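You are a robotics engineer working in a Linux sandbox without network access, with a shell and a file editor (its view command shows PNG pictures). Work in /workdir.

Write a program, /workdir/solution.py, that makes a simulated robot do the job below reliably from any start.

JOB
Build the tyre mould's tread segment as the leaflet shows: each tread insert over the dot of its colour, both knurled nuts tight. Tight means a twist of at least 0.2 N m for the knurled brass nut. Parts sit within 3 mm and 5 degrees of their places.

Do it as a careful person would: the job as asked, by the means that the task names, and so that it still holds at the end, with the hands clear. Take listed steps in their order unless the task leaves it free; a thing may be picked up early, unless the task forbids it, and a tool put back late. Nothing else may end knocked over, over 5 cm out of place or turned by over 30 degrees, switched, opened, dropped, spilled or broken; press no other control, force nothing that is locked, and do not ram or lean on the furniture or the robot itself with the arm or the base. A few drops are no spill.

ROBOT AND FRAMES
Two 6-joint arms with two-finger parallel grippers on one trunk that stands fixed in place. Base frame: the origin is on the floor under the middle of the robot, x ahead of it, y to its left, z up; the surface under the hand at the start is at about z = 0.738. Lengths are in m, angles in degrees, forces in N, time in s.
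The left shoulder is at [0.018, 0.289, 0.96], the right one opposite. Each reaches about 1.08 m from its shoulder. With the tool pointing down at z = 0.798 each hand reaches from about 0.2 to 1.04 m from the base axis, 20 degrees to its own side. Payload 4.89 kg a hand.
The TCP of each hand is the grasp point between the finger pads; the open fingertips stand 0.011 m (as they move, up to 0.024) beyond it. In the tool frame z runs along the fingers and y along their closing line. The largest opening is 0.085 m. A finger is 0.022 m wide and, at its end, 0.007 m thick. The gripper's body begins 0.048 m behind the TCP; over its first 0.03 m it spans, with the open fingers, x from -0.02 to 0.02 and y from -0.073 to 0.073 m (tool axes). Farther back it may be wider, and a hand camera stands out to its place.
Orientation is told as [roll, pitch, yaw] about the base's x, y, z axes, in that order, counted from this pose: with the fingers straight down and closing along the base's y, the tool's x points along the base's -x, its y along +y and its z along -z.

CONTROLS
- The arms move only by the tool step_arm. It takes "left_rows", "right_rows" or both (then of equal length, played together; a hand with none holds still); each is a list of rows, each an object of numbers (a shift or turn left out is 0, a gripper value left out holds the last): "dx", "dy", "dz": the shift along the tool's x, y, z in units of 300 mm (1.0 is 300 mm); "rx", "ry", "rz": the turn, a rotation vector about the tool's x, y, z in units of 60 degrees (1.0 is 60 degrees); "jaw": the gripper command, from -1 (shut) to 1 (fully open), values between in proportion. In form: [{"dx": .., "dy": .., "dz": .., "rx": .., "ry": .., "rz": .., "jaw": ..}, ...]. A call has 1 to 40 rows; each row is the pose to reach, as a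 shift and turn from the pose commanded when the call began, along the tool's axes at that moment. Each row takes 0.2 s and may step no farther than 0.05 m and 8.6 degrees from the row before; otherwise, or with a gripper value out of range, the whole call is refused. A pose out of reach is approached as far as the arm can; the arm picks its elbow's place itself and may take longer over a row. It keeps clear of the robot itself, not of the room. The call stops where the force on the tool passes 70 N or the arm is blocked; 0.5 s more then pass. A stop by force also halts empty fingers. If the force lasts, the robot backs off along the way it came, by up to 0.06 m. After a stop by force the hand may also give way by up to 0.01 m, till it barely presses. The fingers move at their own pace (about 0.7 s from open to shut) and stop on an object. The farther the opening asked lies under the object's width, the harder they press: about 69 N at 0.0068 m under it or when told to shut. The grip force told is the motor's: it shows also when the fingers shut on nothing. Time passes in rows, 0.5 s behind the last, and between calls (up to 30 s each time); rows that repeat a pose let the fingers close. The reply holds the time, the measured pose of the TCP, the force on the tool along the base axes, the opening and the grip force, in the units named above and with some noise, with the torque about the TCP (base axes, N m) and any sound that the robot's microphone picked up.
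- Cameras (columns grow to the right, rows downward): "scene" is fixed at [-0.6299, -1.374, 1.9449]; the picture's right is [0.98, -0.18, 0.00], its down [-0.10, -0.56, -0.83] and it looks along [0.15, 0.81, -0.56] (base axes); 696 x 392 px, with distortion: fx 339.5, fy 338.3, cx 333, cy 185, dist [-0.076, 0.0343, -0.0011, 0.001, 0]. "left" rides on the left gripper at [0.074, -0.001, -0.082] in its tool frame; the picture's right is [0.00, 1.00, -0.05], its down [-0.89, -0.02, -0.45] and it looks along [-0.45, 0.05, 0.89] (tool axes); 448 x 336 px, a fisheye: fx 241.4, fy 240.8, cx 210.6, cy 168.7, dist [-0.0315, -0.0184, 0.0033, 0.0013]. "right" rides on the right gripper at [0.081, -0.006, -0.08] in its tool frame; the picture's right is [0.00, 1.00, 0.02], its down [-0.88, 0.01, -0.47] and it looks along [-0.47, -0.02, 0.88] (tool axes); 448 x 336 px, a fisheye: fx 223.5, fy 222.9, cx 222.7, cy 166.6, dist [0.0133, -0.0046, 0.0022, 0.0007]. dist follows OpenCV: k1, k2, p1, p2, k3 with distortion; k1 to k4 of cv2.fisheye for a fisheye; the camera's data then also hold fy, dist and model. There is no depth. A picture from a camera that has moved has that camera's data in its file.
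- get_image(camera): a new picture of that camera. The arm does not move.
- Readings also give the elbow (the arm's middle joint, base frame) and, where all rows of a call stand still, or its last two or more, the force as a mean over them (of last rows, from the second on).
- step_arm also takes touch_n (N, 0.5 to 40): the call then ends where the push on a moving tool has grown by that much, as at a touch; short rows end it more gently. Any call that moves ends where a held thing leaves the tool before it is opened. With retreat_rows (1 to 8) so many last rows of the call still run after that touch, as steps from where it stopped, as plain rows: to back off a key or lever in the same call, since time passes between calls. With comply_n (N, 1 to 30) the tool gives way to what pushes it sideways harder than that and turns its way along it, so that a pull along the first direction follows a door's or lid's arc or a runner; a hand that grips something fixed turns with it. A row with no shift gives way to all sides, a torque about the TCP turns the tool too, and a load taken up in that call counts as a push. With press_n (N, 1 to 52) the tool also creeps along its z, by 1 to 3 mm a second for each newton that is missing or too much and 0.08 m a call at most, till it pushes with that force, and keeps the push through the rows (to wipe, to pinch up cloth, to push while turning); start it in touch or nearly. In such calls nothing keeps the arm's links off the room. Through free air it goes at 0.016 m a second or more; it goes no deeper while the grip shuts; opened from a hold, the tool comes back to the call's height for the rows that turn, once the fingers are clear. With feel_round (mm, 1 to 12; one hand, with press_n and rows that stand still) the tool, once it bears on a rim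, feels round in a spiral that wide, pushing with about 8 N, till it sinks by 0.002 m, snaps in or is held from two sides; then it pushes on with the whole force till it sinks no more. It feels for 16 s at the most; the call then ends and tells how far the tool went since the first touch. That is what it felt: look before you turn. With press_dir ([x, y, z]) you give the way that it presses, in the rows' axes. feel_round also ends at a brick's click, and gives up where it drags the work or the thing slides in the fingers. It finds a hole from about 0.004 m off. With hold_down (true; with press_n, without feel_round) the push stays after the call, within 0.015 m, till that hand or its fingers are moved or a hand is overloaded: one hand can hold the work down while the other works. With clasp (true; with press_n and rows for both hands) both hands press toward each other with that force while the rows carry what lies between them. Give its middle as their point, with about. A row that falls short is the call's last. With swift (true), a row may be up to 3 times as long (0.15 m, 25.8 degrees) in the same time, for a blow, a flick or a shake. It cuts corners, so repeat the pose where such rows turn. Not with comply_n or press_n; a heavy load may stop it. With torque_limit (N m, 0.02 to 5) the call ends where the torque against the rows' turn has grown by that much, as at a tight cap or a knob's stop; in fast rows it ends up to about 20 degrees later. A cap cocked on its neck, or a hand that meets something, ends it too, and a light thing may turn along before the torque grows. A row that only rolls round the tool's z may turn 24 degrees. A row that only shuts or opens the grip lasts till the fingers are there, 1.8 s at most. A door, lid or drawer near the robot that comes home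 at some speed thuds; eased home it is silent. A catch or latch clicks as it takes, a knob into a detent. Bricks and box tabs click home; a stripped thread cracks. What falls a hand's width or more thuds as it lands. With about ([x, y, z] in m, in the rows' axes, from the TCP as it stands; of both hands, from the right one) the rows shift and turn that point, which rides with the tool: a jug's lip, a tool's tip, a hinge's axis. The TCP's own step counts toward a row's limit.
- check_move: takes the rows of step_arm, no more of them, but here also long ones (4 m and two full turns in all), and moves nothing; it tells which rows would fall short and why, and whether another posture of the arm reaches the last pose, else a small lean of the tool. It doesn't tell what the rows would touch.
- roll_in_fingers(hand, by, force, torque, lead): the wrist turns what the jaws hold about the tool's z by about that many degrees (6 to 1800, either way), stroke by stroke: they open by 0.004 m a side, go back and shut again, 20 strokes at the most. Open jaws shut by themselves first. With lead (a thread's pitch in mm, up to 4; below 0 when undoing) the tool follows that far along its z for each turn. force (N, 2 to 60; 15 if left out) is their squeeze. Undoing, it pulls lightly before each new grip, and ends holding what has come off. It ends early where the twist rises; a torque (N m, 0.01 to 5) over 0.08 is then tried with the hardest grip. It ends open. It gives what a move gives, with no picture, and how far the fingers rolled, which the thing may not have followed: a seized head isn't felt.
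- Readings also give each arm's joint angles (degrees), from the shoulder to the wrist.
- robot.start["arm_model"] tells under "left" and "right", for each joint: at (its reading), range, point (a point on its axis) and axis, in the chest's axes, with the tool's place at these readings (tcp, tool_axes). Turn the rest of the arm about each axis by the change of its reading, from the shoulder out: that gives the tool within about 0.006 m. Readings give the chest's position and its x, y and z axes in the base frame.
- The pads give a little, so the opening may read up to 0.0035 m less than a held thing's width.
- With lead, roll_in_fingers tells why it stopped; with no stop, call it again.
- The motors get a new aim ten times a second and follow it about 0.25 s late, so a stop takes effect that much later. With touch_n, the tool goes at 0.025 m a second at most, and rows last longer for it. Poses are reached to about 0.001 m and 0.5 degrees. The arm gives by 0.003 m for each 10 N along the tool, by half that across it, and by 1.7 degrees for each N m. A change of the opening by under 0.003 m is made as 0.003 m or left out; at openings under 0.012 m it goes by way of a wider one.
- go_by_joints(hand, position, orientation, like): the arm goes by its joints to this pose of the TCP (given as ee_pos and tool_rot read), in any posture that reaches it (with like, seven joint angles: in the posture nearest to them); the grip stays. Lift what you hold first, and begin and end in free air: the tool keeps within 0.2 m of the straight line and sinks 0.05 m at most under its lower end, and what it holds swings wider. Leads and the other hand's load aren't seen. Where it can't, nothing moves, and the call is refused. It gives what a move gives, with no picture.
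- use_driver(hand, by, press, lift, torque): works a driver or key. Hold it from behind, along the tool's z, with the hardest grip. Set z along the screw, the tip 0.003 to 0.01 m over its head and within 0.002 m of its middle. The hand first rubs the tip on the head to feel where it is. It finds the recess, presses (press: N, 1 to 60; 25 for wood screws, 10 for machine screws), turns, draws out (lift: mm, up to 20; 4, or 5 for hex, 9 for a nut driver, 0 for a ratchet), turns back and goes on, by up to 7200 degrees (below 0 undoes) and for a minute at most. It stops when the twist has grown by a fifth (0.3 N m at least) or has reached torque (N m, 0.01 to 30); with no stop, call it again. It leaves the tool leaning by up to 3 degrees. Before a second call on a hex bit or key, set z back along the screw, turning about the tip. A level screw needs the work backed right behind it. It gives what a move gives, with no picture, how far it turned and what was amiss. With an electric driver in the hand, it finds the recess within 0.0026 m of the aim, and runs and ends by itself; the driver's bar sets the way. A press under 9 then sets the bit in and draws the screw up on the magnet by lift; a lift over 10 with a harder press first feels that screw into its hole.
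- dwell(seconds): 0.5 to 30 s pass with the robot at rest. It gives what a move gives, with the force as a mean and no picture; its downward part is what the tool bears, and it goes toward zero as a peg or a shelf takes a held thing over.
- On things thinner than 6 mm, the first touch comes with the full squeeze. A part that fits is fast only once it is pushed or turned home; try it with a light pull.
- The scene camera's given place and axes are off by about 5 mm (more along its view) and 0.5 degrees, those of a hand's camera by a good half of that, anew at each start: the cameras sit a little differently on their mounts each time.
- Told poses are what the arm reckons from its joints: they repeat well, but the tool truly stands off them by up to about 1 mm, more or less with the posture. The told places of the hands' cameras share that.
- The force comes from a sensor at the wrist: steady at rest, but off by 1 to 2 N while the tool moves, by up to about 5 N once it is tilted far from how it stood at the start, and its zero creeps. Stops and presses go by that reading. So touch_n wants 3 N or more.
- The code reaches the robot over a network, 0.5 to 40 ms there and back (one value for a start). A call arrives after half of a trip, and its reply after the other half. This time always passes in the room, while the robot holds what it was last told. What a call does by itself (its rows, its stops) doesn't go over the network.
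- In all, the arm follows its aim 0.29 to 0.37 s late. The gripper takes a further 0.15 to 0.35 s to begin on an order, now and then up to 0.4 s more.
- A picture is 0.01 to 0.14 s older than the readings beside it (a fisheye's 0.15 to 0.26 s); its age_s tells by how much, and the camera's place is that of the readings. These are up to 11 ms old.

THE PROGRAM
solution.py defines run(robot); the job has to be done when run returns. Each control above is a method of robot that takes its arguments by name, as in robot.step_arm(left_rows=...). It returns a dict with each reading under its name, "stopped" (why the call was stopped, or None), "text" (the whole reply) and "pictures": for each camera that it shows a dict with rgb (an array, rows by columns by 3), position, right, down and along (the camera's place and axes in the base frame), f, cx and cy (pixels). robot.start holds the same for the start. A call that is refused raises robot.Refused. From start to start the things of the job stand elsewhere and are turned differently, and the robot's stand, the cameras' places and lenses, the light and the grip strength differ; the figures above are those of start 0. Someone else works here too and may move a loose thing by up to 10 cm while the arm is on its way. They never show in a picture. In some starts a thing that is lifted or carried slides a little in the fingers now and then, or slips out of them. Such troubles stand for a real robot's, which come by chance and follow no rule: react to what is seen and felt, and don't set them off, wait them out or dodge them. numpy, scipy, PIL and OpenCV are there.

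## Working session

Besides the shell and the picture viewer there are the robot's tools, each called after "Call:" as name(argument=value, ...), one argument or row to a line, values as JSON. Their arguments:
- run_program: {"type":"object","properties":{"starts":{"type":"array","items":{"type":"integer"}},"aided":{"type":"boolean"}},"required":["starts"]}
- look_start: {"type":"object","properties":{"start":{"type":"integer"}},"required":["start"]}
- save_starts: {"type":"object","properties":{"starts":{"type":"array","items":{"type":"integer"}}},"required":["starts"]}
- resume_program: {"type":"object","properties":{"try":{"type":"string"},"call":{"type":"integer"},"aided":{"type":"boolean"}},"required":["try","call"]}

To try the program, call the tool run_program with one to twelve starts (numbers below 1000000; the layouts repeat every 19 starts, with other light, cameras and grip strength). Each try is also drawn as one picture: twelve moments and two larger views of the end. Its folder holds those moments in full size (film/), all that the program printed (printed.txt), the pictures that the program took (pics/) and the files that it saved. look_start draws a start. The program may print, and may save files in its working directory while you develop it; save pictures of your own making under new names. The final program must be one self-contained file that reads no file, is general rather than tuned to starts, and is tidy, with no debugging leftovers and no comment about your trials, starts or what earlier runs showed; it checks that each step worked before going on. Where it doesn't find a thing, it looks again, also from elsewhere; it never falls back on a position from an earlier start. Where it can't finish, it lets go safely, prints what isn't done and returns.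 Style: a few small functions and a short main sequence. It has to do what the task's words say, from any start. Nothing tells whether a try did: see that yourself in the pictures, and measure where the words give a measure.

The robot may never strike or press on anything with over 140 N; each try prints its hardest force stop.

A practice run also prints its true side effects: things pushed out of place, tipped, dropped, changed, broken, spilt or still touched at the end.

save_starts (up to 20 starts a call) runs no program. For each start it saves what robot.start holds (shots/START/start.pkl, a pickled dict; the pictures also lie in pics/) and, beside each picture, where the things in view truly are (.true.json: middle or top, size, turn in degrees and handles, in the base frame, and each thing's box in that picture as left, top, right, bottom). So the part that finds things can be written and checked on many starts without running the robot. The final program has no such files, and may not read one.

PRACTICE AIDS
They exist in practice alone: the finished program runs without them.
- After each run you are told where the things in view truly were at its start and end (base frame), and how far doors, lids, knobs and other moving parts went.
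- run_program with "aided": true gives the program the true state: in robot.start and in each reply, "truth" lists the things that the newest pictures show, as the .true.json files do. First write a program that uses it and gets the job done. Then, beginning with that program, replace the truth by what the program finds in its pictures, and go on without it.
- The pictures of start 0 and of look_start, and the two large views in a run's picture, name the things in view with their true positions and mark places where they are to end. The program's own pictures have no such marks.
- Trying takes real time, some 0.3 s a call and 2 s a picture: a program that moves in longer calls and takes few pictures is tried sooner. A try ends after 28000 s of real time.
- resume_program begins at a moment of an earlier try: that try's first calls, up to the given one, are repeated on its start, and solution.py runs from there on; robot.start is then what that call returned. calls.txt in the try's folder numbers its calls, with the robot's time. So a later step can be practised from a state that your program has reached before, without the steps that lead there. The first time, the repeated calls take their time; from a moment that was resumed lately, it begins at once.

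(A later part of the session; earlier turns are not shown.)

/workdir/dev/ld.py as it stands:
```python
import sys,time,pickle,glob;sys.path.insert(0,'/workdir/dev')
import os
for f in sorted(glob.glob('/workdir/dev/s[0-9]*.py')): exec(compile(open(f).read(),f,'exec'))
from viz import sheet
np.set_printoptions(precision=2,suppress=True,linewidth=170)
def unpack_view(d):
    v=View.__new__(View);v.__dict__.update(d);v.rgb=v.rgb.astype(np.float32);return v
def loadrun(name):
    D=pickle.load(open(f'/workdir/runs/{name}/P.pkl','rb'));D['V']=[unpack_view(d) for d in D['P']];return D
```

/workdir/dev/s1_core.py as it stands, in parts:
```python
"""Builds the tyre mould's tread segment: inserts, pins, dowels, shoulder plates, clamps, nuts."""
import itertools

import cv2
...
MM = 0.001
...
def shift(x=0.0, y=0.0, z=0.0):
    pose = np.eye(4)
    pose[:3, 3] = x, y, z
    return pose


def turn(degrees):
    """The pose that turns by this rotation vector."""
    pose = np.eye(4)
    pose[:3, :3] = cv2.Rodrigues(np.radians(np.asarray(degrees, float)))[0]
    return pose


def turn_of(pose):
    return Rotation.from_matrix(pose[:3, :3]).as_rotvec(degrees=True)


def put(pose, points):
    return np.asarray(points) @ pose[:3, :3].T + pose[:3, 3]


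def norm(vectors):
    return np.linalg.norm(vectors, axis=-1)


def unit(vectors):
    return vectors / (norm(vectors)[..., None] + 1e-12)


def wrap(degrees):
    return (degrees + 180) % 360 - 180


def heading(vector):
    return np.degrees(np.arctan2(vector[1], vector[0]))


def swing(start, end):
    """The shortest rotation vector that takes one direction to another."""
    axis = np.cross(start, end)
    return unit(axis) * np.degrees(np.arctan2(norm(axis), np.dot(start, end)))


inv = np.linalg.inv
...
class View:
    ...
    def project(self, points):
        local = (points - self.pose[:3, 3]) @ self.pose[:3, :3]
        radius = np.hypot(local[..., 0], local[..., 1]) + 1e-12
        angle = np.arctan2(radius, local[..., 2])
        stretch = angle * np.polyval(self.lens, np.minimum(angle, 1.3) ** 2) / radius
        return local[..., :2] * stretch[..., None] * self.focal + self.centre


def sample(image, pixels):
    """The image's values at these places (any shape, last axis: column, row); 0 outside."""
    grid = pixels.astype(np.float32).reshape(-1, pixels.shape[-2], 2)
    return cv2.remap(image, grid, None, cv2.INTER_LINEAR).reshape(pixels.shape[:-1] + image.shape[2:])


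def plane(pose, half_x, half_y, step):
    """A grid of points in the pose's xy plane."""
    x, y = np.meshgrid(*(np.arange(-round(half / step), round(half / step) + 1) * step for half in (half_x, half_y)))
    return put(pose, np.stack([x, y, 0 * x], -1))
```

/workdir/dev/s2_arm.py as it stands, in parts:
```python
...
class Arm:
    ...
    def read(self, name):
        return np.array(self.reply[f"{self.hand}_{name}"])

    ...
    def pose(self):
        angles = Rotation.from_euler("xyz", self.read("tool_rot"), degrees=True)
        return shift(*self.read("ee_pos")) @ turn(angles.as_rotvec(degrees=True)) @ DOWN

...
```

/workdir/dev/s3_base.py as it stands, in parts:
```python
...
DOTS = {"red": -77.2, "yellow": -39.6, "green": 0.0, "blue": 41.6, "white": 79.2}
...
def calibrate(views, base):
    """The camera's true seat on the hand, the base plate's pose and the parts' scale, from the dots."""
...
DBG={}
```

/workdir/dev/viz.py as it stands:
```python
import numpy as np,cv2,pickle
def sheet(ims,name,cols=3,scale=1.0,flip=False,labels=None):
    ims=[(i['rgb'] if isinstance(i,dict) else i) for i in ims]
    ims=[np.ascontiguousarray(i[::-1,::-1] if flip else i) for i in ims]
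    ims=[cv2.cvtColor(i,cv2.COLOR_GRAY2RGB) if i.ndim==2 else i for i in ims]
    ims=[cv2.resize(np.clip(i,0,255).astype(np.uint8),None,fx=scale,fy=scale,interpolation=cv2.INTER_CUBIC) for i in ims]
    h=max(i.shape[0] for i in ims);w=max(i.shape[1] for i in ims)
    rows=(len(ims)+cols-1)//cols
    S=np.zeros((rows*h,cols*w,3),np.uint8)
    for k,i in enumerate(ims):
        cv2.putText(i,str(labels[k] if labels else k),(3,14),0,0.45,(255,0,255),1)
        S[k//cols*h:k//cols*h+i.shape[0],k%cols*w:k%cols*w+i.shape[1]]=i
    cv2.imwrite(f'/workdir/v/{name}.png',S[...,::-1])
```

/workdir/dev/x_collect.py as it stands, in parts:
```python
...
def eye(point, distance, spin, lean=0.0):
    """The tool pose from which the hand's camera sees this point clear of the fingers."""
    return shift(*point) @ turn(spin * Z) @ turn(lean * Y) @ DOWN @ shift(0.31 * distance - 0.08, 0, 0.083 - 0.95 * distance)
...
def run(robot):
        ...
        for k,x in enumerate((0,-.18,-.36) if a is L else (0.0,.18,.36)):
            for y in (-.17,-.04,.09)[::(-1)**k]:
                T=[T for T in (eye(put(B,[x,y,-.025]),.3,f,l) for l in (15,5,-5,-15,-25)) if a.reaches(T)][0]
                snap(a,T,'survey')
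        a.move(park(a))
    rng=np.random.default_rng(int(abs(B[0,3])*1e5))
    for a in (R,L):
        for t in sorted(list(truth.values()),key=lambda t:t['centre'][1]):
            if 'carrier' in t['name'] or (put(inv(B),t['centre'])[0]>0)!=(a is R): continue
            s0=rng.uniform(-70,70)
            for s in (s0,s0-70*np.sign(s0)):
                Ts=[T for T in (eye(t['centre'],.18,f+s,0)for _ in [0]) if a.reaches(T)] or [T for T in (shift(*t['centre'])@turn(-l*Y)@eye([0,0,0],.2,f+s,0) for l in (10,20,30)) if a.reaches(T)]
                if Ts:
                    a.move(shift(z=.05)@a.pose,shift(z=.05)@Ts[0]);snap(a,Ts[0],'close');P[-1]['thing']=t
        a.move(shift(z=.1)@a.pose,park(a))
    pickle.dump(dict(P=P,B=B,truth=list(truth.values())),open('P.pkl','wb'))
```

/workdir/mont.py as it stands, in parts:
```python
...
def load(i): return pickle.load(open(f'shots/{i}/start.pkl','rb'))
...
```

```bash
cd /workdir/dev; cat > t4.py <<'E'
from ld import *
import json
for d in sorted(glob.glob('../runs/00[56]*')):
    if not os.path.exists(d+'/P.pkl'):
        js=sorted(glob.glob(d+'/pics/*.json'));j=json.load(open(js[-1]));print(d,js[-1][-14:],j['position'],j['along']);continue
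    D=loadrun(d.split('/')[-1])
    L=[t for t in D['truth'] if t['name'].split()[-1] not in ('pin','dowel','insert','plate','clamp','nut')]
    print(d[-7:],len(D['truth']),[list(t.values()) for t in L],[(t['name'][-5:],t['tilt']) for t in D['truth'] if t['tilt']>3])
E
python3 t4.py; python3 -c "
import cv2
for n in ('006_start18',):
    a=cv2.imread(f'../runs/{n}/film.png');print(a.shape)"
```

```text
_start0 21 [['mould leaflet', [0.836, -0.157, 0.871], [0.42, 0.193, 0.265], -100.0, 0, [0.738, 1.004]], ['mould carrier', [0.586, -0.098, 0.786], [0.276, 0.105, 0.072], -104.0, 0, [0.75, 0.822]]] [('nsert', 13), ('d pin', 86), ('plate', 7), ('plate', 9)]
_start1 19 [] [('dowel', 90), ('s nut', 90)]
../runs/005_start2 181_right.json [0.5016, -0.0726, 0.9195] [0.4385, 0.2544, -0.862]
_start3 22 [['mould carrier', [0.603, 0.011, 0.792], [0.272, 0.103, 0.071], -97.0, 0, [0.756, 0.827]], ['mould kit board', [0.579, 0.014, 0.758], [0.675, 0.253, 0.026], -97.0, 0, [0.745, 0.771]], ['mould leaflet', [0.837, -0.013, 0.878], [0.42, 0.193, 0.265], -94.0, 0, [0.745, 1.01]]] [('nsert', 13)]
_start4 20 [['mould carrier', [0.557, -0.067, 0.788], [0.28, 0.106, 0.073], -91.0, 0, [0.751, 0.824]]] [('nsert', 13)]
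_start5 21 [['mould carrier', [0.519, 0.155, 0.792], [0.273, 0.103, 0.071], -80.0, 0, [0.756, 0.827]], ['mould leaflet', [0.798, 0.178, 0.878], [0.42, 0.193, 0.265], -92.0, 0, [0.745, 1.01]]] [('nsert', 21), ('plate', 10)]
../runs/005_start6 /182_left.json [0.482, 0.0243, 0.924] [0.4472, -0.0074, -0.8945]
_start7 19 [['mould carrier', [0.519, -0.013, 0.778], [0.275, 0.104, 0.072], -92.0, 0, [0.742, 0.814]]] [('plate', 8), ('s nut', 28)]
_start8 22 [['mould carrier', [0.677, -0.032, 0.795], [0.287, 0.109, 0.075], -89.0, 0, [0.758, 0.833]], ['mould kit board', [0.652, -0.033, 0.76], [0.711, 0.267, 0.028], -89.0, 0, [0.746, 0.774]], ['mould leaflet', [0.963, -0.023, 0.879], [0.42, 0.193, 0.265], -94.0, 0, [0.746, 1.011]]] [('clamp', 23)]
_start9 19 [] [('nsert', 17), ('dowel', 90)]
start10 22 [['mould carrier', [0.6, -0.006, 0.782], [0.273, 0.104, 0.071], -83.0, 0, [0.747, 0.818]], ['mould kit board', [0.577, -0.009, 0.749], [0.678, 0.254, 0.026], -83.0, 0, [0.736, 0.762]], ['mould leaflet', [0.835, 0.01, 0.868], [0.42, 0.193, 0.265], -82.0, 0, [0.736, 1.001]]] [('clamp', 27)]
start11 21 [['mould carrier', [0.558, 0.142, 0.792], [0.283, 0.107, 0.074], -79.0, 0, [0.755, 0.829]], ['mould leaflet', [0.836, 0.179, 0.876], [0.42, 0.193, 0.265], -74.0, 0, [0.743, 1.009]]] [('clamp', 14)]
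start12 19 [] [('nsert', 13), ('s nut', 29)]
(1000, 1280, 3)Traceback (most recent call last):
  File "/workdir/dev/t4.py", line 8, in <module>
    print(d[-7:],len(D['truth']),[list(t.values()) for t in L],[(t['name'][-5:],t['tilt']) for t in D['truth'] if t['tilt']>3])
                                                                                                                  ~^^^^^^^^
KeyError: 'tilt'
```

View /workdir/runs/006_start18/film.png

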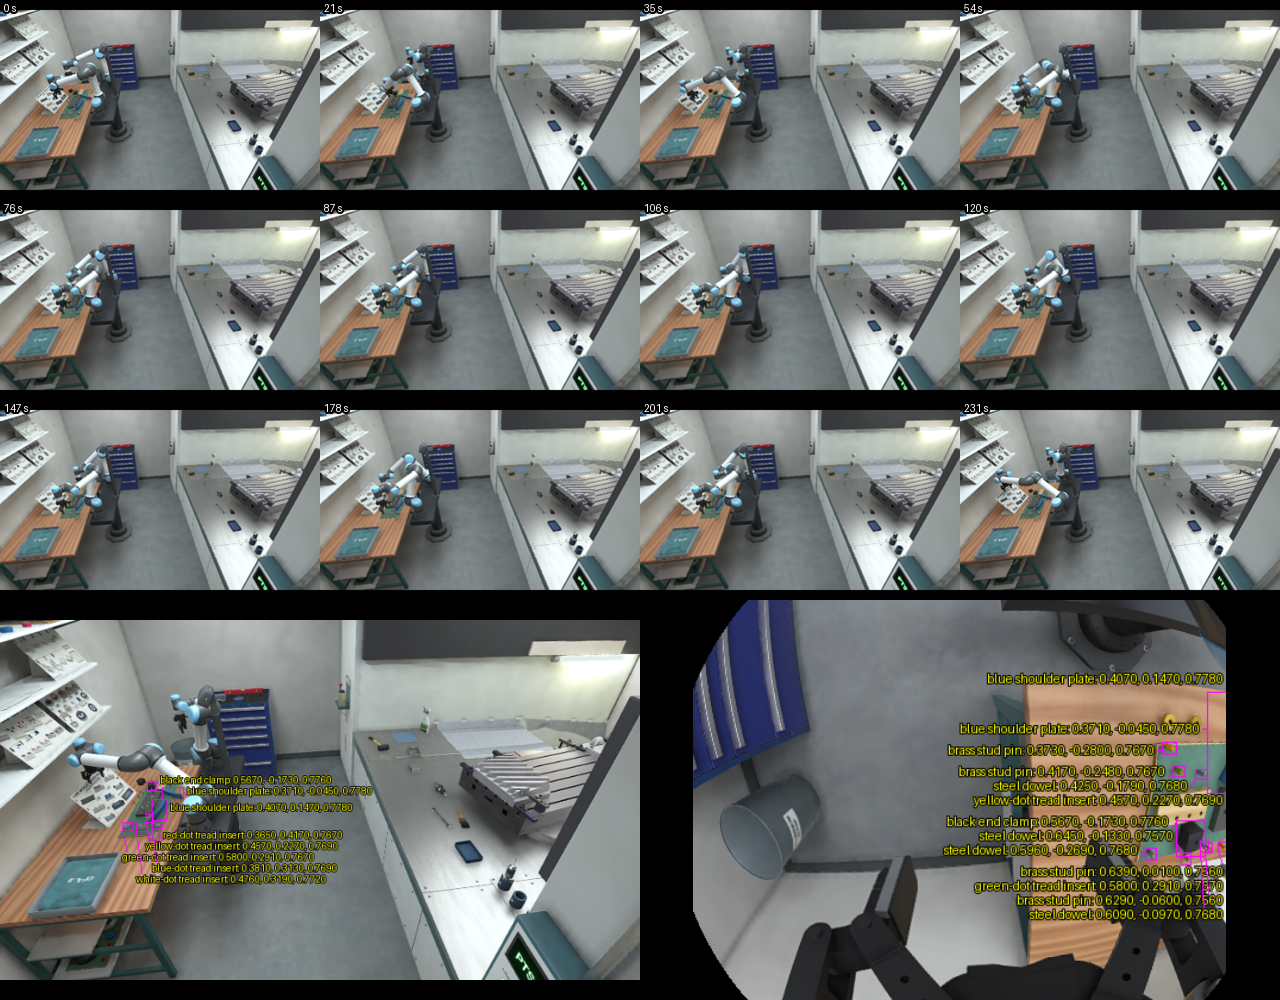

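```bash
cd /workdir/dev; sed -i "s/if 'carrier' in t\['name'\] or/if t['name'].split()[-1] not in ('pin','dowel','insert','plate','clamp','nut') or/" x_collect.py; cat s1_core.py s2_arm.py s3_base.py x_collect.py > ../solution.py
```

```text
(no output)
```

Call:
run_program(
  starts=[2,6,15,18],
  aided=true,
)

```text
start 2: the program ran to its end; ended at 299 s after 184 calls; force stops 0; side effects: none; picture: runs/007_start2/film.png
truly, at the start (base frame, m): red-dot tread insert middle [0.626, 0.16, 0.763], turned 35.0 degrees; brass stud pin middle [0.43, -0.202, 0.758], turned -138.0 degrees; yellow-dot tread insert middle [0.409, 0.168, 0.759], turned 69.0 degrees; brass stud pin middle [0.67, -0.107, 0.758], turned -174.0 degrees; green-dot tread insert middle [0.458, 0.318, 0.752], turned -174.0 degrees; blue-dot tread insert middle [0.5, 0.239, 0.76], turned 41.0 degrees; brass stud pin middle [0.403, -0.37, 0.746], turned 166.0 degrees; white-dot tread insert middle [0.546, 0.159, 0.763], turned 126.0 degrees; brass stud pin middle [0.401, -0.16, 0.746], turned 173.0 degrees; steel dowel middle [0.41, -0.302, 0.747], turned 82.0 degrees; steel dowel middle [0.495, -0.249, 0.758], turned 57.0 degrees; steel dowel middle [0.434, -0.23, 0.758], turned 82.0 degrees; steel dowel middle [0.683, -0.069, 0.747], turned -134.0 degrees; blue shoulder plate middle [0.477, 0.041, 0.769], turned 94.0 degrees; black end clamp middle [0.475, -0.352, 0.766], turned 145.0 degrees; blue shoulder plate middle [0.464, -0.182, 0.769], turned 91.0 degrees
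truly, at the end (base frame, m): red-dot tread insert middle [0.626, 0.16, 0.763], turned 35.0 degrees; brass stud pin middle [0.43, -0.202, 0.758], turned -138.0 degrees; yellow-dot tread insert middle [0.409, 0.168, 0.759], turned 69.0 degrees; brass stud pin middle [0.67, -0.107, 0.758], turned -174.0 degrees; green-dot tread insert middle [0.458, 0.318, 0.752], turned -174.0 degrees; blue-dot tread insert middle [0.5, 0.239, 0.76], turned 41.0 degrees; brass stud pin middle [0.403, -0.37, 0.746], turned 166.0 degrees; white-dot tread insert middle [0.546, 0.159, 0.763], turned 126.0 degrees; brass stud pin middle [0.401, -0.16, 0.746], turned 173.0 degrees; steel dowel middle [0.41, -0.302, 0.747], turned 82.0 degrees; steel dowel middle [0.495, -0.249, 0.758], turned 57.0 degrees; steel dowel middle [0.434, -0.23, 0.758], turned 82.0 degrees; steel dowel middle [0.683, -0.069, 0.747], turned -134.0 degrees; blue shoulder plate middle [0.477, 0.041, 0.769], turned 94.0 degrees; black end clamp middle [0.475, -0.352, 0.766], turned 145.0 degrees; blue shoulder plate middle [0.464, -0.182, 0.769], turned 91.0 degrees

start 6: the program ran to its end; ended at 309 s after 184 calls; force stops 0; side effects: none; picture: runs/007_start6/film.png
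truly, at the start (base frame, m): red-dot tread insert middle [0.645, 0.233, 0.769], turned -170.0 degrees; brass stud pin middle [0.389, -0.078, 0.752], turned -143.0 degrees; yellow-dot tread insert middle [0.421, 0.323, 0.765], turned 168.0 degrees; brass stud pin middle [0.613, -0.271, 0.763], turned -158.0 degrees; green-dot tread insert middle [0.61, 0.37, 0.763], turned 157.0 degrees; blue-dot tread insert middle [0.512, 0.333, 0.765], turned 11.0 degrees; brass stud pin middle [0.692, -0.144, 0.752], turned -167.0 degrees; white-dot tread insert middle [0.503, 0.227, 0.769], turned -90.0 degrees; brass stud pin middle [0.417, -0.189, 0.752], turned 96.0 degrees; steel dowel middle [0.632, -0.223, 0.764], turned -5.0 degrees; steel dowel middle [0.393, -0.24, 0.752], turned 168.0 degrees; steel dowel middle [0.722, -0.293, 0.752], turned 180.0 degrees; steel dowel middle [0.415, -0.255, 0.743], turned -85.0 degrees; blue shoulder plate middle [0.413, 0.162, 0.775], turned -84.0 degrees; black end clamp middle [0.676, -0.077, 0.772], turned 102.0 degrees; blue shoulder plate middle [0.445, -0.088, 0.775], turned 86.0 degrees
truly, at the end (base frame, m): red-dot tread insert middle [0.645, 0.233, 0.769], turned -170.0 degrees; brass stud pin middle [0.389, -0.078, 0.752], turned -143.0 degrees; yellow-dot tread insert middle [0.421, 0.323, 0.765], turned 168.0 degrees; brass stud pin middle [0.613, -0.271, 0.763], turned -158.0 degrees; green-dot tread insert middle [0.61, 0.37, 0.763], turned 157.0 degrees; blue-dot tread insert middle [0.512, 0.333, 0.765], turned 11.0 degrees; brass stud pin middle [0.692, -0.144, 0.752], turned -167.0 degrees; white-dot tread insert middle [0.503, 0.227, 0.769], turned -90.0 degrees; brass stud pin middle [0.417, -0.189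, 0.752], turned 96.0 degrees; steel dowel middle [0.632, -0.223, 0.764], turned -5.0 degrees; steel dowel middle [0.393, -0.24, 0.752], turned 168.0 degrees; steel dowel middle [0.722, -0.293, 0.752], turned 180.0 degrees; steel dowel middle [0.415, -0.255, 0.743], turned -85.0 degrees; blue shoulder plate middle [0.413, 0.162, 0.775], turned -84.0 degrees; black end clamp middle [0.676, -0.077, 0.772], turned 102.0 degrees; blue shoulder plate middle [0.445, -0.088, 0.775], turned 86.0 degrees

start 15: the program ran to its end; ended at 300 s after 184 calls; force stops 0; side effects: none; picture: runs/007_start15/film.png
truly, at the start (base frame, m): red-dot tread insert middle [0.558, 0.231, 0.775], turned 92.0 degrees; brass stud pin middle [0.351, -0.2, 0.77], turned 64.0 degrees; yellow-dot tread insert middle [0.36, 0.284, 0.772], turned 1.0 degrees; brass stud pin middle [0.619, -0.26, 0.759], turned 71.0 degrees; green-dot tread insert middle [0.531, 0.381, 0.765], turned -77.0 degrees; blue-dot tread insert middle [0.449, 0.251, 0.772], turned -14.0 degrees; brass stud pin middle [0.51, -0.258, 0.77], turned 6.0 degrees; white-dot tread insert middle [0.441, 0.314, 0.775], turned 99.0 degrees; brass stud pin middle [0.585, -0.056, 0.759], turned 163.0 degrees; steel dowel middle [0.287, -0.013, 0.76], turned -134.0 degrees; steel dowel middle [0.484, -0.276, 0.771], turned 154.0 degrees; steel dowel middle [0.265, -0.123, 0.76], turned -49.0 degrees; steel dowel middle [0.54, -0.155, 0.771], turned 32.0 degrees; blue shoulder plate middle [0.342, 0.157, 0.781], turned -145.0 degrees; black end clamp middle [0.528, -0.194, 0.779], turned 58.0 degrees; blue shoulder plate middle [0.358, -0.095, 0.781], turned -110.0 degrees
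truly, at the end (base frame, m): red-dot tread insert middle [0.558, 0.231, 0.775], turned 92.0 degrees; brass stud pin middle [0.351, -0.2, 0.77], turned 64.0 degrees; yellow-dot tread insert middle [0.36, 0.284, 0.772], turned 1.0 degrees; brass stud pin middle [0.619, -0.26, 0.759], turned 71.0 degrees; green-dot tread insert middle [0.531, 0.381, 0.765], turned -77.0 degrees; blue-dot tread insert middle [0.449, 0.251, 0.772], turned -14.0 degrees; brass stud pin middle [0.51, -0.258, 0.77], turned 6.0 degrees; white-dot tread insert middle [0.441, 0.314, 0.775], turned 99.0 degrees; brass stud pin middle [0.585, -0.056, 0.759], turned 163.0 degrees; steel dowel middle [0.287, -0.013, 0.76], turned -134.0 degrees; steel dowel middle [0.484, -0.276, 0.771], turned 154.0 degrees; steel dowel middle [0.265, -0.123, 0.76], turned -49.0 degrees; blue shoulder plate middle [0.342, 0.157, 0.781], turned -145.0 degrees; black end clamp middle [0.528, -0.194, 0.779], turned 58.0 degrees; blue shoulder plate middle [0.358, -0.095, 0.781], turned -110.0 degrees; black end clamp middle [0.261, -0.294, 0.767], turned -80.0 degrees

start 18: the program ran to its end; ended at 279 s after 178 calls; force stops 0; side effects: none; picture: runs/007_start18/film.png
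truly, at the start (base frame, m): red-dot tread insert middle [0.365, 0.417, 0.767], turned -7.0 degrees; brass stud pin middle [0.373, -0.28, 0.767], turned -173.0 degrees; yellow-dot tread insert middle [0.457, 0.227, 0.769], turned -1.0 degrees; brass stud pin middle [0.639, 0.01, 0.756], turned -5.0 degrees; green-dot tread insert middle [0.58, 0.291, 0.767], turned 3.0 degrees; blue-dot tread insert middle [0.381, 0.313, 0.769], turned 93.0 degrees; brass stud pin middle [0.417, -0.248, 0.767], turned -24.0 degrees; white-dot tread insert middle [0.476, 0.319, 0.772], turned 121.0 degrees; brass stud pin middle [0.629, -0.06, 0.756], turned -47.0 degrees; steel dowel middle [0.596, -0.269, 0.768], turned -38.0 degrees; steel dowel middle [0.425, -0.179, 0.768], turned -161.0 degrees; steel dowel middle [0.645, -0.133, 0.757], turned -84.0 degrees; steel dowel middle [0.609, -0.097, 0.768], turned -161.0 degrees; blue shoulder plate middle [0.407, 0.147, 0.778], turned 81.0 degrees; black end clamp middle [0.567, -0.173, 0.776], turned 96.0 degrees; blue shoulder plate middle [0.371, -0.045, 0.778], turned -31.0 degrees
truly, at the end (base frame, m): red-dot tread insert middle [0.365, 0.417, 0.767], turned -7.0 degrees; brass stud pin middle [0.373, -0.28, 0.767], turned -173.0 degrees; yellow-dot tread insert middle [0.457, 0.227, 0.769], turned -1.0 degrees; brass stud pin middle [0.639, 0.01, 0.756], turned -5.0 degrees; green-dot tread insert middle [0.58, 0.291, 0.767], turned 3.0 degrees; blue-dot tread insert middle [0.381, 0.313, 0.769], turned 93.0 degrees; brass stud pin middle [0.417, -0.248, 0.767], turned -24.0 degrees; white-dot tread insert middle [0.476, 0.319, 0.772], turned 121.0 degrees; brass stud pin middle [0.629, -0.06, 0.756], turned -47.0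 degrees; steel dowel middle [0.596, -0.269, 0.768], turned -38.0 degrees; steel dowel middle [0.425, -0.179, 0.768], turned -161.0 degrees; steel dowel middle [0.645, -0.133, 0.757], turned -84.0 degrees; steel dowel middle [0.609, -0.097, 0.768], turned -161.0 degrees; blue shoulder plate middle [0.407, 0.147, 0.778], turned 81.0 degrees; black end clamp middle [0.567, -0.173, 0.776], turned 96.0 degrees; blue shoulder plate middle [0.371, -0.045, 0.778], turned -31.0 degrees
```

```bash
cd /workdir/dev; mkdir -p data; cat > prep.py <<'E'
from ld import *
for d in sorted(glob.glob('../runs/00[567]*')):
    if not os.path.exists(d+'/P.pkl'): continue
    i=int(d.split('start')[-1]);D=loadrun(d.split('/')[-1]);cal={}
    for h in ('left','right'):
        V=[v for v in D['V'] if v.hand==h and v.tag!='close']
        cal[h]=calibrate(V,D['B']);r=DBG['res']
    for p in D['P']: p['pose']=p['told']@cal[p['hand']][0];p.pop('truth')
    B=cal['left'][1];k=(cal['left'][2]+cal['right'][2])/2;d=inv(B)@cal['right'][1]
    T=[]
    for t in D['truth']:
        if 'tilt' in t and not any(t['name']==u['name'] and norm(np.subtract(t['centre'],u['centre']))<.015 for u in T): T.append(t)
    rel=lambda t:(put(inv(B),t['centre'])*1000).round().astype(int).tolist()
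    print(i,'k %.3f %.3f'%(cal['left'][2],cal['right'][2]),(d[:3,3]*1000).round(1),turn_of(d)[2].round(2),[(t['name'][-5:],rel(t),round(wrap(t['yaw']-heading(B[:,0])))) for t in T if t['name'][-3:] in('let','ard')],[(t['name'][-5:],t['tilt'],rel(t)[:2]) for t in T if t['tilt']>3 and t['name'][-3:] not in ('ert','ate')])
    pickle.dump(dict(P=D['P'],B=B,k=k,cal=cal,truth=T),open(f'data/{i}.pkl','wb'))
E
python3 prep.py; cat >> ld.py <<'E'
def data(i):
    D=pickle.load(open(f'/workdir/dev/data/{i}.pkl','rb'));D['V']=[unpack_view(d) for d in D.pop('P')];return D
def kind(t):
    n=t['name'].split()[-1]
    return t['name'].split('-')[0] if n=='insert' else n
def crop(v,c,half,size=110):
    d=unit(np.array(c)-v.pose[:3,3]);T=shift(*c);x=unit(np.cross(v.pose[:3,1],d));T[:3,0]=-x;T[:3,1]=-np.cross(d,x)
    return sample(v.rgb,v.project(plane(T,half,half,2*half/size)))
E
cat > t5.py <<'E'
from ld import *
ims=[];lab=[]
for i in range(19):
    D=data(i)
    for v in D['V']:
        if v.tag=='close':
            t=v.thing
            if kind(t) in ('pin','dowel','nut') and (t['tilt']>3 or (put(inv(D['B']),t['centre'])[2]<-.015 and np.random.rand()<.45)):
                ims.append(crop(v,t['centre'],.032));lab.append(f"{i}{kind(t)[0]}")
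sheet(ims[:112],'a',14,labels=lab)
E
python3 t5.py
```

```text
0 k 0.952 0.951 [0.1 0.3 0. ] -0.01 [('aflet', [-2, 259, 100], 4)] [('d pin', 86, [118, 138])]
1 k 0.995 0.994 [ 0.   0.  -0.3] -0.04 [] [('dowel', 90, [49, 137]), ('s nut', 90, [213, -172])]
3 k 0.937 0.936 [ 0.1 -0.1  0.8] -0.01 [('board', [0, -22, -18], 0), ('aflet', [-5, 238, 102], 3)] []
4 k 0.966 0.967 [ 0.2  0.  -0.3] -0.01 [] []
5 k 0.942 0.940 [0.2 0.2 0.6] -0.06 [('aflet', [28, 281, 101], -12)] []
7 k 0.948 0.945 [0.3 0.1 0.3] 0.02 [] [('s nut', 28, [113, -160])]
8 k 0.989 0.987 [0.5 1.  0.3] -0.07 [('board', [0, -23, -20], 0), ('aflet', [-3, 289, 99], -5)] [('clamp', 23, [81, -180])]
9 k 0.972 0.974 [ 0.3 -0.1 -0.3] -0.07 [] [('dowel', 90, [72, -180])]
10 k 0.942 0.941 [ 0.6  0.7 -0.8] -0.08 [('board', [0, -21, -19], 0), ('aflet', [12, 237, 100], 1)] [('clamp', 27, [155, -176])]
11 k 0.975 0.973 [-0.7 -0.5  0.5] 0.05 [('aflet', [16, 282, 100], 5)] [('clamp', 14, [325, 140])]
12 k 0.958 0.956 [ 0.8  0.  -0.9] -0.12 [] [('s nut', 29, [19, -162])]
13 k 0.970 0.970 [0.5 0.5 0.1] -0.06 [('board', [1, -21, -19], -1), ('aflet', [20, 272, 100], -2)] [('dowel', 90, [146, -169])]
14 k 0.963 0.960 [-0.5 -0.5 -0.4] -0.02 [('aflet', [12, 289, 100], 0)] [('s nut', 26, [305, 118])]
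16 k 0.963 0.963 [-0.   0.6  0.2] -0.01 [] []
17 k 0.936 0.934 [ 1.  -0.2  0.1] -0.14 [('aflet', [1, 255, 100], -2), ('board', [-1, -22, -19], 0)] [('d pin', 86, [198, -161]), ('dowel', 90, [111, 119]), ('d pin', 86, [55, 122])]
15 k 0.944 0.943 [-0.1 -0.1  0.1] 0.01 [('board', [0, -22, -19], 0), ('aflet', [20, 259, 100], 2)] []
18 k 0.945 0.947 [-0.3  0.9  0.4] 0.01 [('board', [0, -22, -18], 0), ('aflet', [-9, 278, 101], -6)] []
2 k 0.957 0.957 [-0.6  0.1 -0.3] 0.04 [('board', [-1, -22, -19], 0), ('aflet', [12, 269, 100], 1)] []
6 k 0.973 0.973 [-0.2 -1.4 -1.2] -0.03 [('board', [0, -22, -20], 0), ('aflet', [13, 283, 99], -10)] [('dowel', 90, [258, -172])]
```

View /workdir/v/a.png

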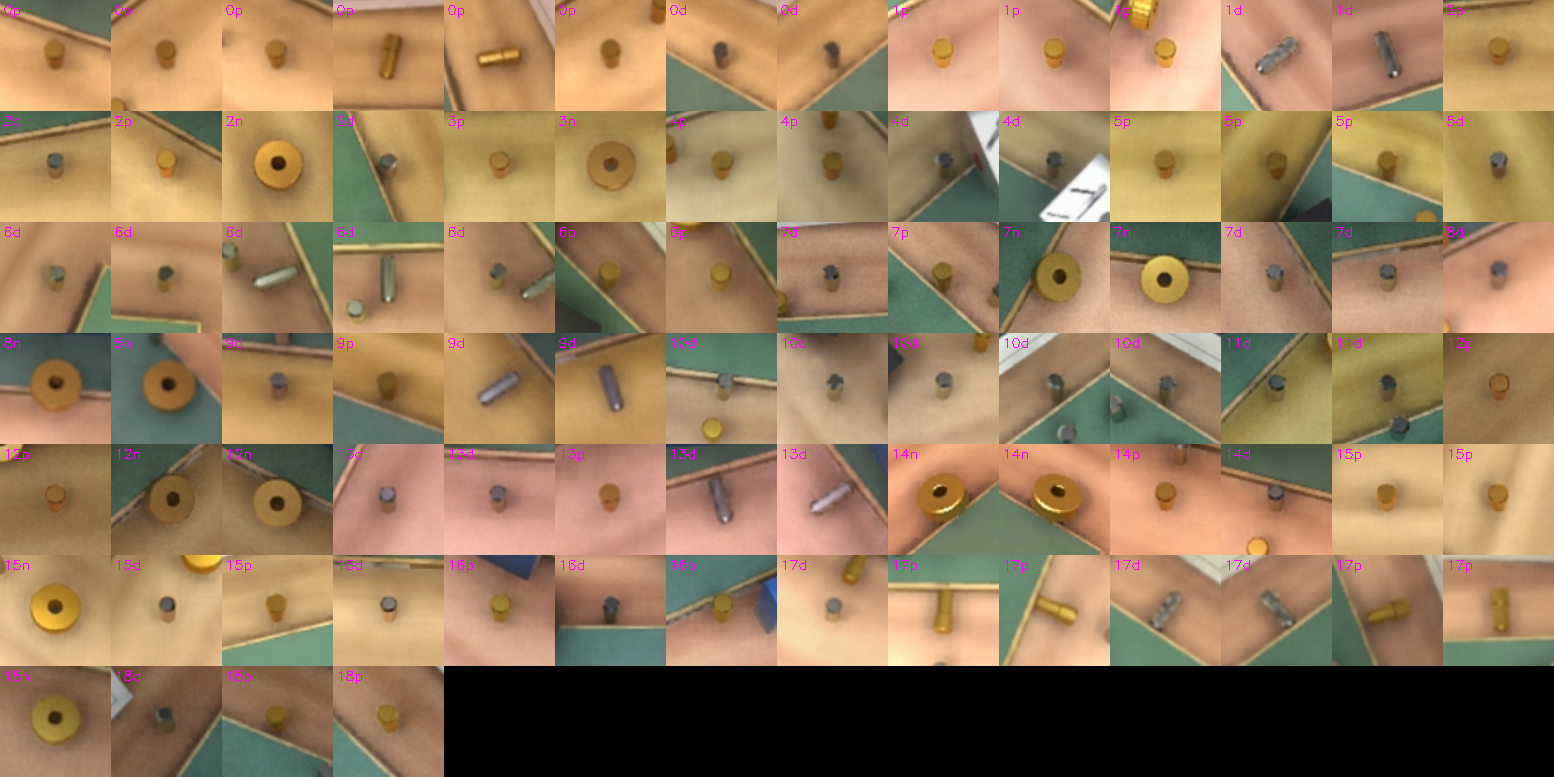

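```bash
cd /workdir/dev; python3 - <<'E'
s=open('s1_core.py').read()
s=s.replace("import itertools\n","import functools\nimport itertools\n")
s=s.replace('''* self.focal + self.centre

''','''* self.focal + self.centre

    @functools.cached_property
    def clear(self):
        """1 where the picture shows the room, 0 on the gripper and outside the lens."""
        mask = cv2.dilate((self.rgb.max(-1) > 6).astype(np.uint8), np.ones((3, 3)))
        mask[np.hypot(*((np.indices(mask.shape)[::-1].T - self.centre) / self.focal).T) < 0.85] = 1
        for block in gripper_blocks(self.opening)[:7]:
            outline = self.project(put(self.tool, skin(*block, 10 * MM))).round().astype(np.int32)
            cv2.fillConvexPoly(mask, cv2.convexHull(outline), 0)
        return cv2.erode(mask, np.ones((5, 5)), borderValue=0).astype(np.float32)

    @functools.cached_property
    def vivid(self):
        """The picture smoothed, with its colours weighted over its shading."""
        return cv2.GaussianBlur(2 * self.rgb - self.rgb.mean(-1, keepdims=True), (0, 0), 0.7)

    @functools.cached_property
    def faint(self):
        """The change of colour from pixel to pixel that begins to count as an edge."""
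        return 3 + 0.06 * cv2.GaussianBlur(self.rgb.mean(-1), (0, 0), 4)

    @functools.cached_property
    def edges(self):
        """For each pixel, its edge's strength (0 to 1) times the cosine and sine of twice its direction."""
        down, right = np.gradient(self.vivid, axis=(0, 1))
        xx, yy, xy = ((a * b).sum(-1) for a, b in ((right, right), (down, down), (right, down)))
        return np.dstack([xx - yy, 2 * xy]) / (xx + yy + self.faint ** 2)[..., None]

''')
s+='''def skin(low, high, step):
    """Points on the faces of a box."""
    axes = [np.linspace(a, b, int(abs(b - a) / step) + 2) for a, b in zip(low, high)]
    points = np.stack(np.meshgrid(*axes), -1).reshape(-1, 3)
    return points[((points == low) | (points == high)).any(1)]


def fingertip(opening):
    """How far the fingertips stand beyond the TCP: the fingers swing on links."""
    return np.sqrt((57.5 * MM) ** 2 - (opening / 2 - 5.7 * MM) ** 2) - 33.3 * MM


def gripper_blocks(opening):
    """Boxes, in the tool's frame, round the fingers, the palm, the body and the camera."""
    pad, tip = opening / 2 / MM, fingertip(opening) / MM
    finger = [((-11, pad, tip - 14), (11, pad + 7.5, tip)), ((-11, pad, tip - 36), (11, pad + 13, tip - 14)),
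              ((-19.5, min(pad, 20), -70), (19.5, pad + 31, tip - 38))]
    palm = [((-30, -62, -105), (30, 62, -68)), ((-45, -62, -260), (45, 62, -105)), ((45, -28, -130), (110, 28, -70))]
    return np.concatenate([finger, np.multiply(finger, [1, -1, 1]), palm]) * MM


'''
open('s1_core.py','w').write(s)
E
cat > s4_shapes.py <<'E'
# ---------------------------------------------------------------- the parts' shapes (mm, before scaling)

class Shape:
    """A solid made of an outline (x, z): drawn out along y to a width or, without one, spun about z."""
    FAR, CELL = 30.0, 0.5

    def __init__(self, outline, width=None, rings=(), spacing=3.0):
        outline = np.array(outline, float)
        self.width, self.corner = width, outline.min(0) - self.FAR
        self.low, self.high = (np.array([x, side * (width or 2 * outline[:, 0].max()) / 2, z])
                               for side, (x, z) in ((-1, outline.min(0)), (1, outline.max(0))))
        self.middle = (self.low + self.high) / 2
        cells = np.indices(((np.ptp(outline, axis=0) + 2 * self.FAR) / self.CELL).astype(int)).T * self.CELL
        inside = np.zeros(cells.shape[:2], np.uint8)
        cv2.fillPoly(inside, [((outline - self.corner) / self.CELL).round().astype(np.int32)], 1)
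        depth = ndimage.distance_transform_edt(inside) - inside - ndimage.distance_transform_edt(1 - inside)
        self.nearness = np.maximum(depth * self.CELL + self.FAR, 0).astype(np.float32)
        edges = list(self.trace(np.insert(outline, 1, 0, 1), spacing))
        for centre, radius, normal in rings:
            lay = turn(swing(Z, normal))[:3, :3]
            edges += [(centre + radius * lay @ spin[0], lay @ spin[1], normal, normal, Z)
                      for spin in (turn(a * Z)[:3, :3] for a in range(0, 360, 30))]
        self.points, self.tangents, self.faces, self.others, sharp = np.array(edges).transpose(1, 0, 2)
        self.sharp = sharp.any(1)

    def trace(self, corners, spacing):
        """Points on the edges, each with its tangent, the normals of its two faces and whether it is sharp."""
        for before, start, end in zip(np.roll(corners, 1, 0), corners, np.roll(corners, -1, 0)):
            along, face, last = unit(end - start), np.cross(Y, unit(end - start)), np.cross(Y, unit(start - before))
            count = round(norm(end - start) / spacing)
            line = [start + (end - start) * (i + 0.5) / count for i in range(count)]
            if self.width:
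                yield from ((p + side * self.width / 2, along, face, side, Z) for p in line for side in (Y, -Y))
                across = np.linspace(-0.45, 0.45, round(self.width / spacing)) * self.width
                yield from ((start + y * Y, Y, face, last, Z) for y in across if face @ last < 0.9)
            elif start[0] > 0:
                count = max(20, round(2 * np.pi * start[0] / spacing))
                for spin in (turn(360 * i / count * Z)[:3, :3] for i in range(count)):
                    yield spin @ start, spin @ Y, spin @ face, spin @ last, Z * (max(abs(face[2]), abs(last[2])) > 0.99)
                for a, p in itertools.product(range(0, 360, 20), line if end[0] > 0 else ()):
                    left, spin, right = (turn((a + b) * Z)[:3, :3] for b in (-10, 0, 10))
                    yield spin @ p, spin @ along, left @ face, right @ face, 0 * Z

    def distance(self, points):
        x, y, z = np.moveaxis(points, -1, 0)
        flat = np.stack([x if self.width else np.hypot(x, y), z], -1)
        gap = self.FAR - sample(self.nearness, (flat - self.corner) / self.CELL)
        return np.maximum(gap, abs(y) - self.width / 2) if self.width else gap


def spun(*half, **options):
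    return Shape(list(half) + [(-r, z) for r, z in half[::-1]], **options)


def tread(x):
    """The height of the tread's curved floor over the carrier."""
    return GEO['h0'] + x ** 2 / GEO['R2']


def insert_shape(colour, length):
    place = DOTS[colour]
    top = [(x, tread(place + x)) for x in np.linspace(length / 2, -length / 2, 5)]
    marks = [(DOT_SHIFT[colour], GEO['rd'])] + [(0, GEO['rh'])] * (colour != "green")
    rings = [(np.array([x, 0, tread(place + x)]), r, unit(Z - 2 * (place + x) / GEO['R2'] * X)) for x, r in marks]
    return Shape([(-length / 2, 0), (length / 2, 0)] + top, 54, rings)

GEO=dict(h0=22,R2=660,rd=3.5,rh=5.3)
DOT_SHIFT = {"red": 10, "yellow": 10, "green": 0, "blue": -10, "white": -10}
SHAPES = {colour: insert_shape(colour, length) for colour, length in zip(DOTS, (42, 32, 46, 36, 38))}
SHAPES.update(
    pin=spun((3.5, 0), (5, 2), (5, 16), (6, 16), (6, 26), (5.5, 27), spacing=2),
    dowel=spun((3.5, 0), (5, 2), (5, 26), (3.5, 28), spacing=2),
    plate=Shape([(-98.2, 0), (98.2, 0)] + [(x, 35.4 + x * x / 660) for x in np.linspace(98.2, -98.2, 13)], 18, spacing=5),
    clamp=Shape([(-18, 0), (18, 0), (18, 44.5), (-30, 44.5), (-30, 38.5), (-18, 38.5)], 52, [(44.5 * Z, 4.5, Z)]),
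    nut=spun((15, 0), (15, 15), rings=[(15 * Z, 4, Z), (0 * Z, 4, -Z)]))


class Part:
    """A shape at a pose, at the kit's scale."""

    def __init__(self, kind, pose, scale, shape=None):
        self.kind, self.pose, self.scale, self.shape = kind, pose, scale, shape or SHAPES[kind]
        self.size = scale * MM

    def at(self, pose):
        return Part(self.kind, pose, self.scale, self.shape)

    @property
    def middle(self):
        return put(self.pose, self.shape.middle * self.size)

    @property
    def points(self):
        return put(self.pose, self.shape.points * self.size)

    def distance(self, points):
        return self.shape.distance(put(inv(self.pose), points) / self.size) * self.size

    def outline(self, view, others=()):
        """Points on the edges that face the camera and are not hidden, and their tangents."""
        shape, camera = self.shape, view.pose[:3, 3]
        sight = unit(put(inv(self.pose), camera) - shape.points * self.size)
        one, two = (shape.faces * sight).sum(1), (shape.others * sight).sum(1)
        shown = np.where(shape.sharp, np.maximum(one, two) > 0.1, one * two < 0)
        points, tangents = self.points[shown], shape.tangents[shown] @ self.pose[:3, :3].T
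        rays = points + unit(camera - points) * np.array([1, 2.5, 5, 8, 12, 17, 23, 30, 38, 48])[:, None, None] * MM
        free = np.all([part.distance(rays).min(0) > -0.4 * MM for part in (self, *others)], 0)
        return points[free], tangents[free]


E
cat > s5_fit.py <<'E'
# ---------------------------------------------------------------- matching shapes to pictures

def traced(view, points, tangents):
    """Where edge points fall in the picture, and the edges' normals there."""
    pixels = view.project(points)
    return pixels, unit(view.project(points + 0.5 * MM * tangents) - pixels)[..., ::-1] * [1, -1]


def agreement(view, points, tangents):
    """How well the picture's edges follow each edge point (-1 to 1), and whether the point is in sight."""
    pixels, normals = traced(view, points, tangents)
    c, s = np.moveaxis(normals, -1, 0)
    edges, weight = sample(view.edges, pixels), sample(view.clear, pixels)
    return weight * (edges[..., 0] * (c * c - s * s) + edges[..., 1] * 2 * c * s), weight


def match(part, views, others=(), shifts=np.zeros((1, 3))):
    """How well the pictures show the part's edges (up to 1), for each shift of the part."""
    total, count = np.zeros(len(shifts)), 10
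    for view in views:
        points, tangents = part.outline(view, others)
        if len(points):
            agree, weight = agreement(view, points + shifts[:, None], tangents)
            total, count = total + agree.sum(1), count + weight.sum(1)
    return total / count


def edge_misses(part, view, others, within):
    """For each edge point: the way to the picture's edge (px), its trust and how a move of the part changes it."""
    points, tangents = part.outline(view, others)
    if not len(points):
        return np.zeros((0, 8))
    pixels, normals = traced(view, points, tangents)
    steps = np.arange(-within - 0.5, within + 0.6, 0.25)
    lines = pixels[:, None] + steps[:, None] * normals[:, None]
    colours = sum(sample(view.vivid, lines + a * normals[:, None, ::-1] * [1, -1]) for a in (-1, 0, 1)) / 3
    change = norm(colours[:, 4:] - colours[:, :-4]) / (sample(view.faint, pixels)[:, None] + 1e-3)
    peaks = (change == ndimage.maximum_filter1d(change, 7, axis=1, mode="constant", cval=0))
    peaks[:, [0, -1]] = False
    trust = peaks * sample(view.clear, lines[:, 2:-2]) * change ** 2 / (1 + change ** 2)
    best = (trust * change ** 0.5 * np.exp(-(steps[2:-2] / within) ** 2)).argmax(1)
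    near = np.maximum(change - 0.8 * change[np.arange(len(best)), best, None], 0) * (abs(steps[2:-2] - steps[2 + best, None]) < 1.1)
    misses = near @ steps[2:-2] / (near.sum(1) + 1e-9)
    slopes = np.stack([((view.project(points + 0.1 * MM * axis) - pixels) * normals).sum(1) * 10 for axis in (X, Y, Z)], 1)
    turns = np.cross((points - part.middle) / MM, slopes) * np.radians(1)
    return np.column_stack([misses, trust[np.arange(len(best)), best], slopes, turns])


def fit(part, views, freedom, axes=np.eye(3), others=(), reaches=(4, 3, 3, 2, 2)):
    """The part moved onto the pictures' edges. freedom: its likely shifts (mm) and turns (degrees) on the axes."""
    basis, moved = np.kron(np.eye(2), axes) * freedom, np.zeros(6)
    for within in reaches:
        rows = np.vstack([edge_misses(part, view, others, within) for view in views])
        misses, trust, slopes, step = rows[:, 0], rows[:, 1], rows[:, 2:] @ basis, np.zeros(6)
        for tolerance in np.geomspace(within, 0.25 * within, 6):
            weighted = slopes.T * trust / (1 + ((misses - slopes @ step) / tolerance) ** 2) ** 2
            step = np.linalg.solve(weighted @ slopes + np.eye(6), weighted @ misses - moved)
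        moved, step = moved + step, basis @ step
        part = part.at(shift(*part.middle + step[:3] * MM) @ turn(step[3:]) @ shift(*-part.middle) @ part.pose)
    return part


E
cat >> ld.py <<'E'
def true_part(t,k):
    kd=kind(t);sh=SHAPES[kd]
    return Part(kd,shift(*t['centre'])@turn(t['yaw']*Z)@shift(*-sh.middle*k*MM),k)
def over(v,parts,half,size=300,c=None,others=(),draw=True):
    c=parts[0].middle if c is None else np.array(c)
    d=unit(c-v.pose[:3,3]);T=shift(*c);x=unit(np.cross(v.pose[:3,1],d));T[:3,0]=-x;T[:3,1]=-np.cross(d,x);T[:3,2]=d
    uv=v.project(plane(T,half,half,2*half/size)).astype(np.float32)
    im=np.clip(cv2.remap(v.rgb,uv,None,cv2.INTER_CUBIC),0,255).astype(np.uint8)
    for p in parts if draw else ():
        P,_=p.outline(v,others)
        if not len(P): continue
        ok=sample(v.clear,v.project(P))>.5
        r=(P-v.pose[:3,3])@T[:3,:3];q=r[:,:2]/r[:,2:]*norm(c-v.pose[:3,3])/(2*half/size)+size/2
        for a,o in zip(q,ok):
            if abs(a).max()<2000: cv2.circle(im,tuple(np.round(a).astype(int)),1 if size>200 else 0,(255,0,0) if o else (0,0,255),-1)
    return im
E
cat > t6.py <<'E'
from ld import *
ims=[];lab=[]
for i in (1,16):
    D=data(i);done=set()
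    for t in D['truth']:
        if kind(t) not in SHAPES or t['tilt']>1 or kind(t) in done: continue
        done.add(kind(t))
        V=[v for v in D['V'] if v.tag=='close' and v.thing['centre']==t['centre']]
        p=true_part(t,D['k']);p2=p.at(shift(*p.middle)@turn(180*Z)@shift(*-p.middle)@p.pose)
        Q=[fit(q,V,[3,3,.5,.01,.01,3]) for q in (p,p2)];m=[match(q,V)[0] for q in Q];q=Q[int(m[1]>m[0]+.01)]
        print(kind(t),np.round(m,2),(q.middle-p.middle)*1000)
        ims.append(over(V[0],[q],{'plate':.11,'pin':.018,'dowel':.018,'nut':.025}.get(kind(t),.04)))
sheet(ims,'a',5)
E
python3 t6.py
```

```text
red [0.69 0.38] [-0.14 -0.3  -0.86]
pin [0.64 0.64] [ 0.02 -0.02 -0.06]
yellow [0.69 0.51] [-0.14  0.23 -0.78]
green [0.63 0.63] [-0.7   0.4  -0.88]
blue [0.56 0.52] [-0.8   0.57 -0.5 ]
white [0.57 0.31] [ 0.22  0.06 -0.65]
dowel [0.5 0.5] [ 0.46 -0.54  0.09]
plate [0.75 0.75] [ 0.42  0.04 -0.29]
clamp [0.8  0.57] [ 0.67  0.32 -0.68]
nut [0.81 0.81] [-0.14  0.2  -0.22]
red [0.69 0.44] [-0.63  0.01 -0.52]
pin [0.62 0.62] [ 0.7  -0.24 -0.09]
yellow [0.63 0.48] [-0.92 -0.88 -0.76]
green [0.68 0.68] [-1.18 -0.18 -0.87]
blue [0.55 0.55] [-0.91 -0.77 -0.69]
white [0.63 0.4 ] [-0.04 -0.09 -0.44]
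dowel [0.5 0.5] [ 0.27 -0.58  0.13]
plate [0.77 0.77] [-0.33 -0.33 -0.62]
clamp [0.62 0.44] [ 0.08 -0.45 -0.58]
nut [0.82 0.82] [ 0.02 -0.35 -0.21]
```

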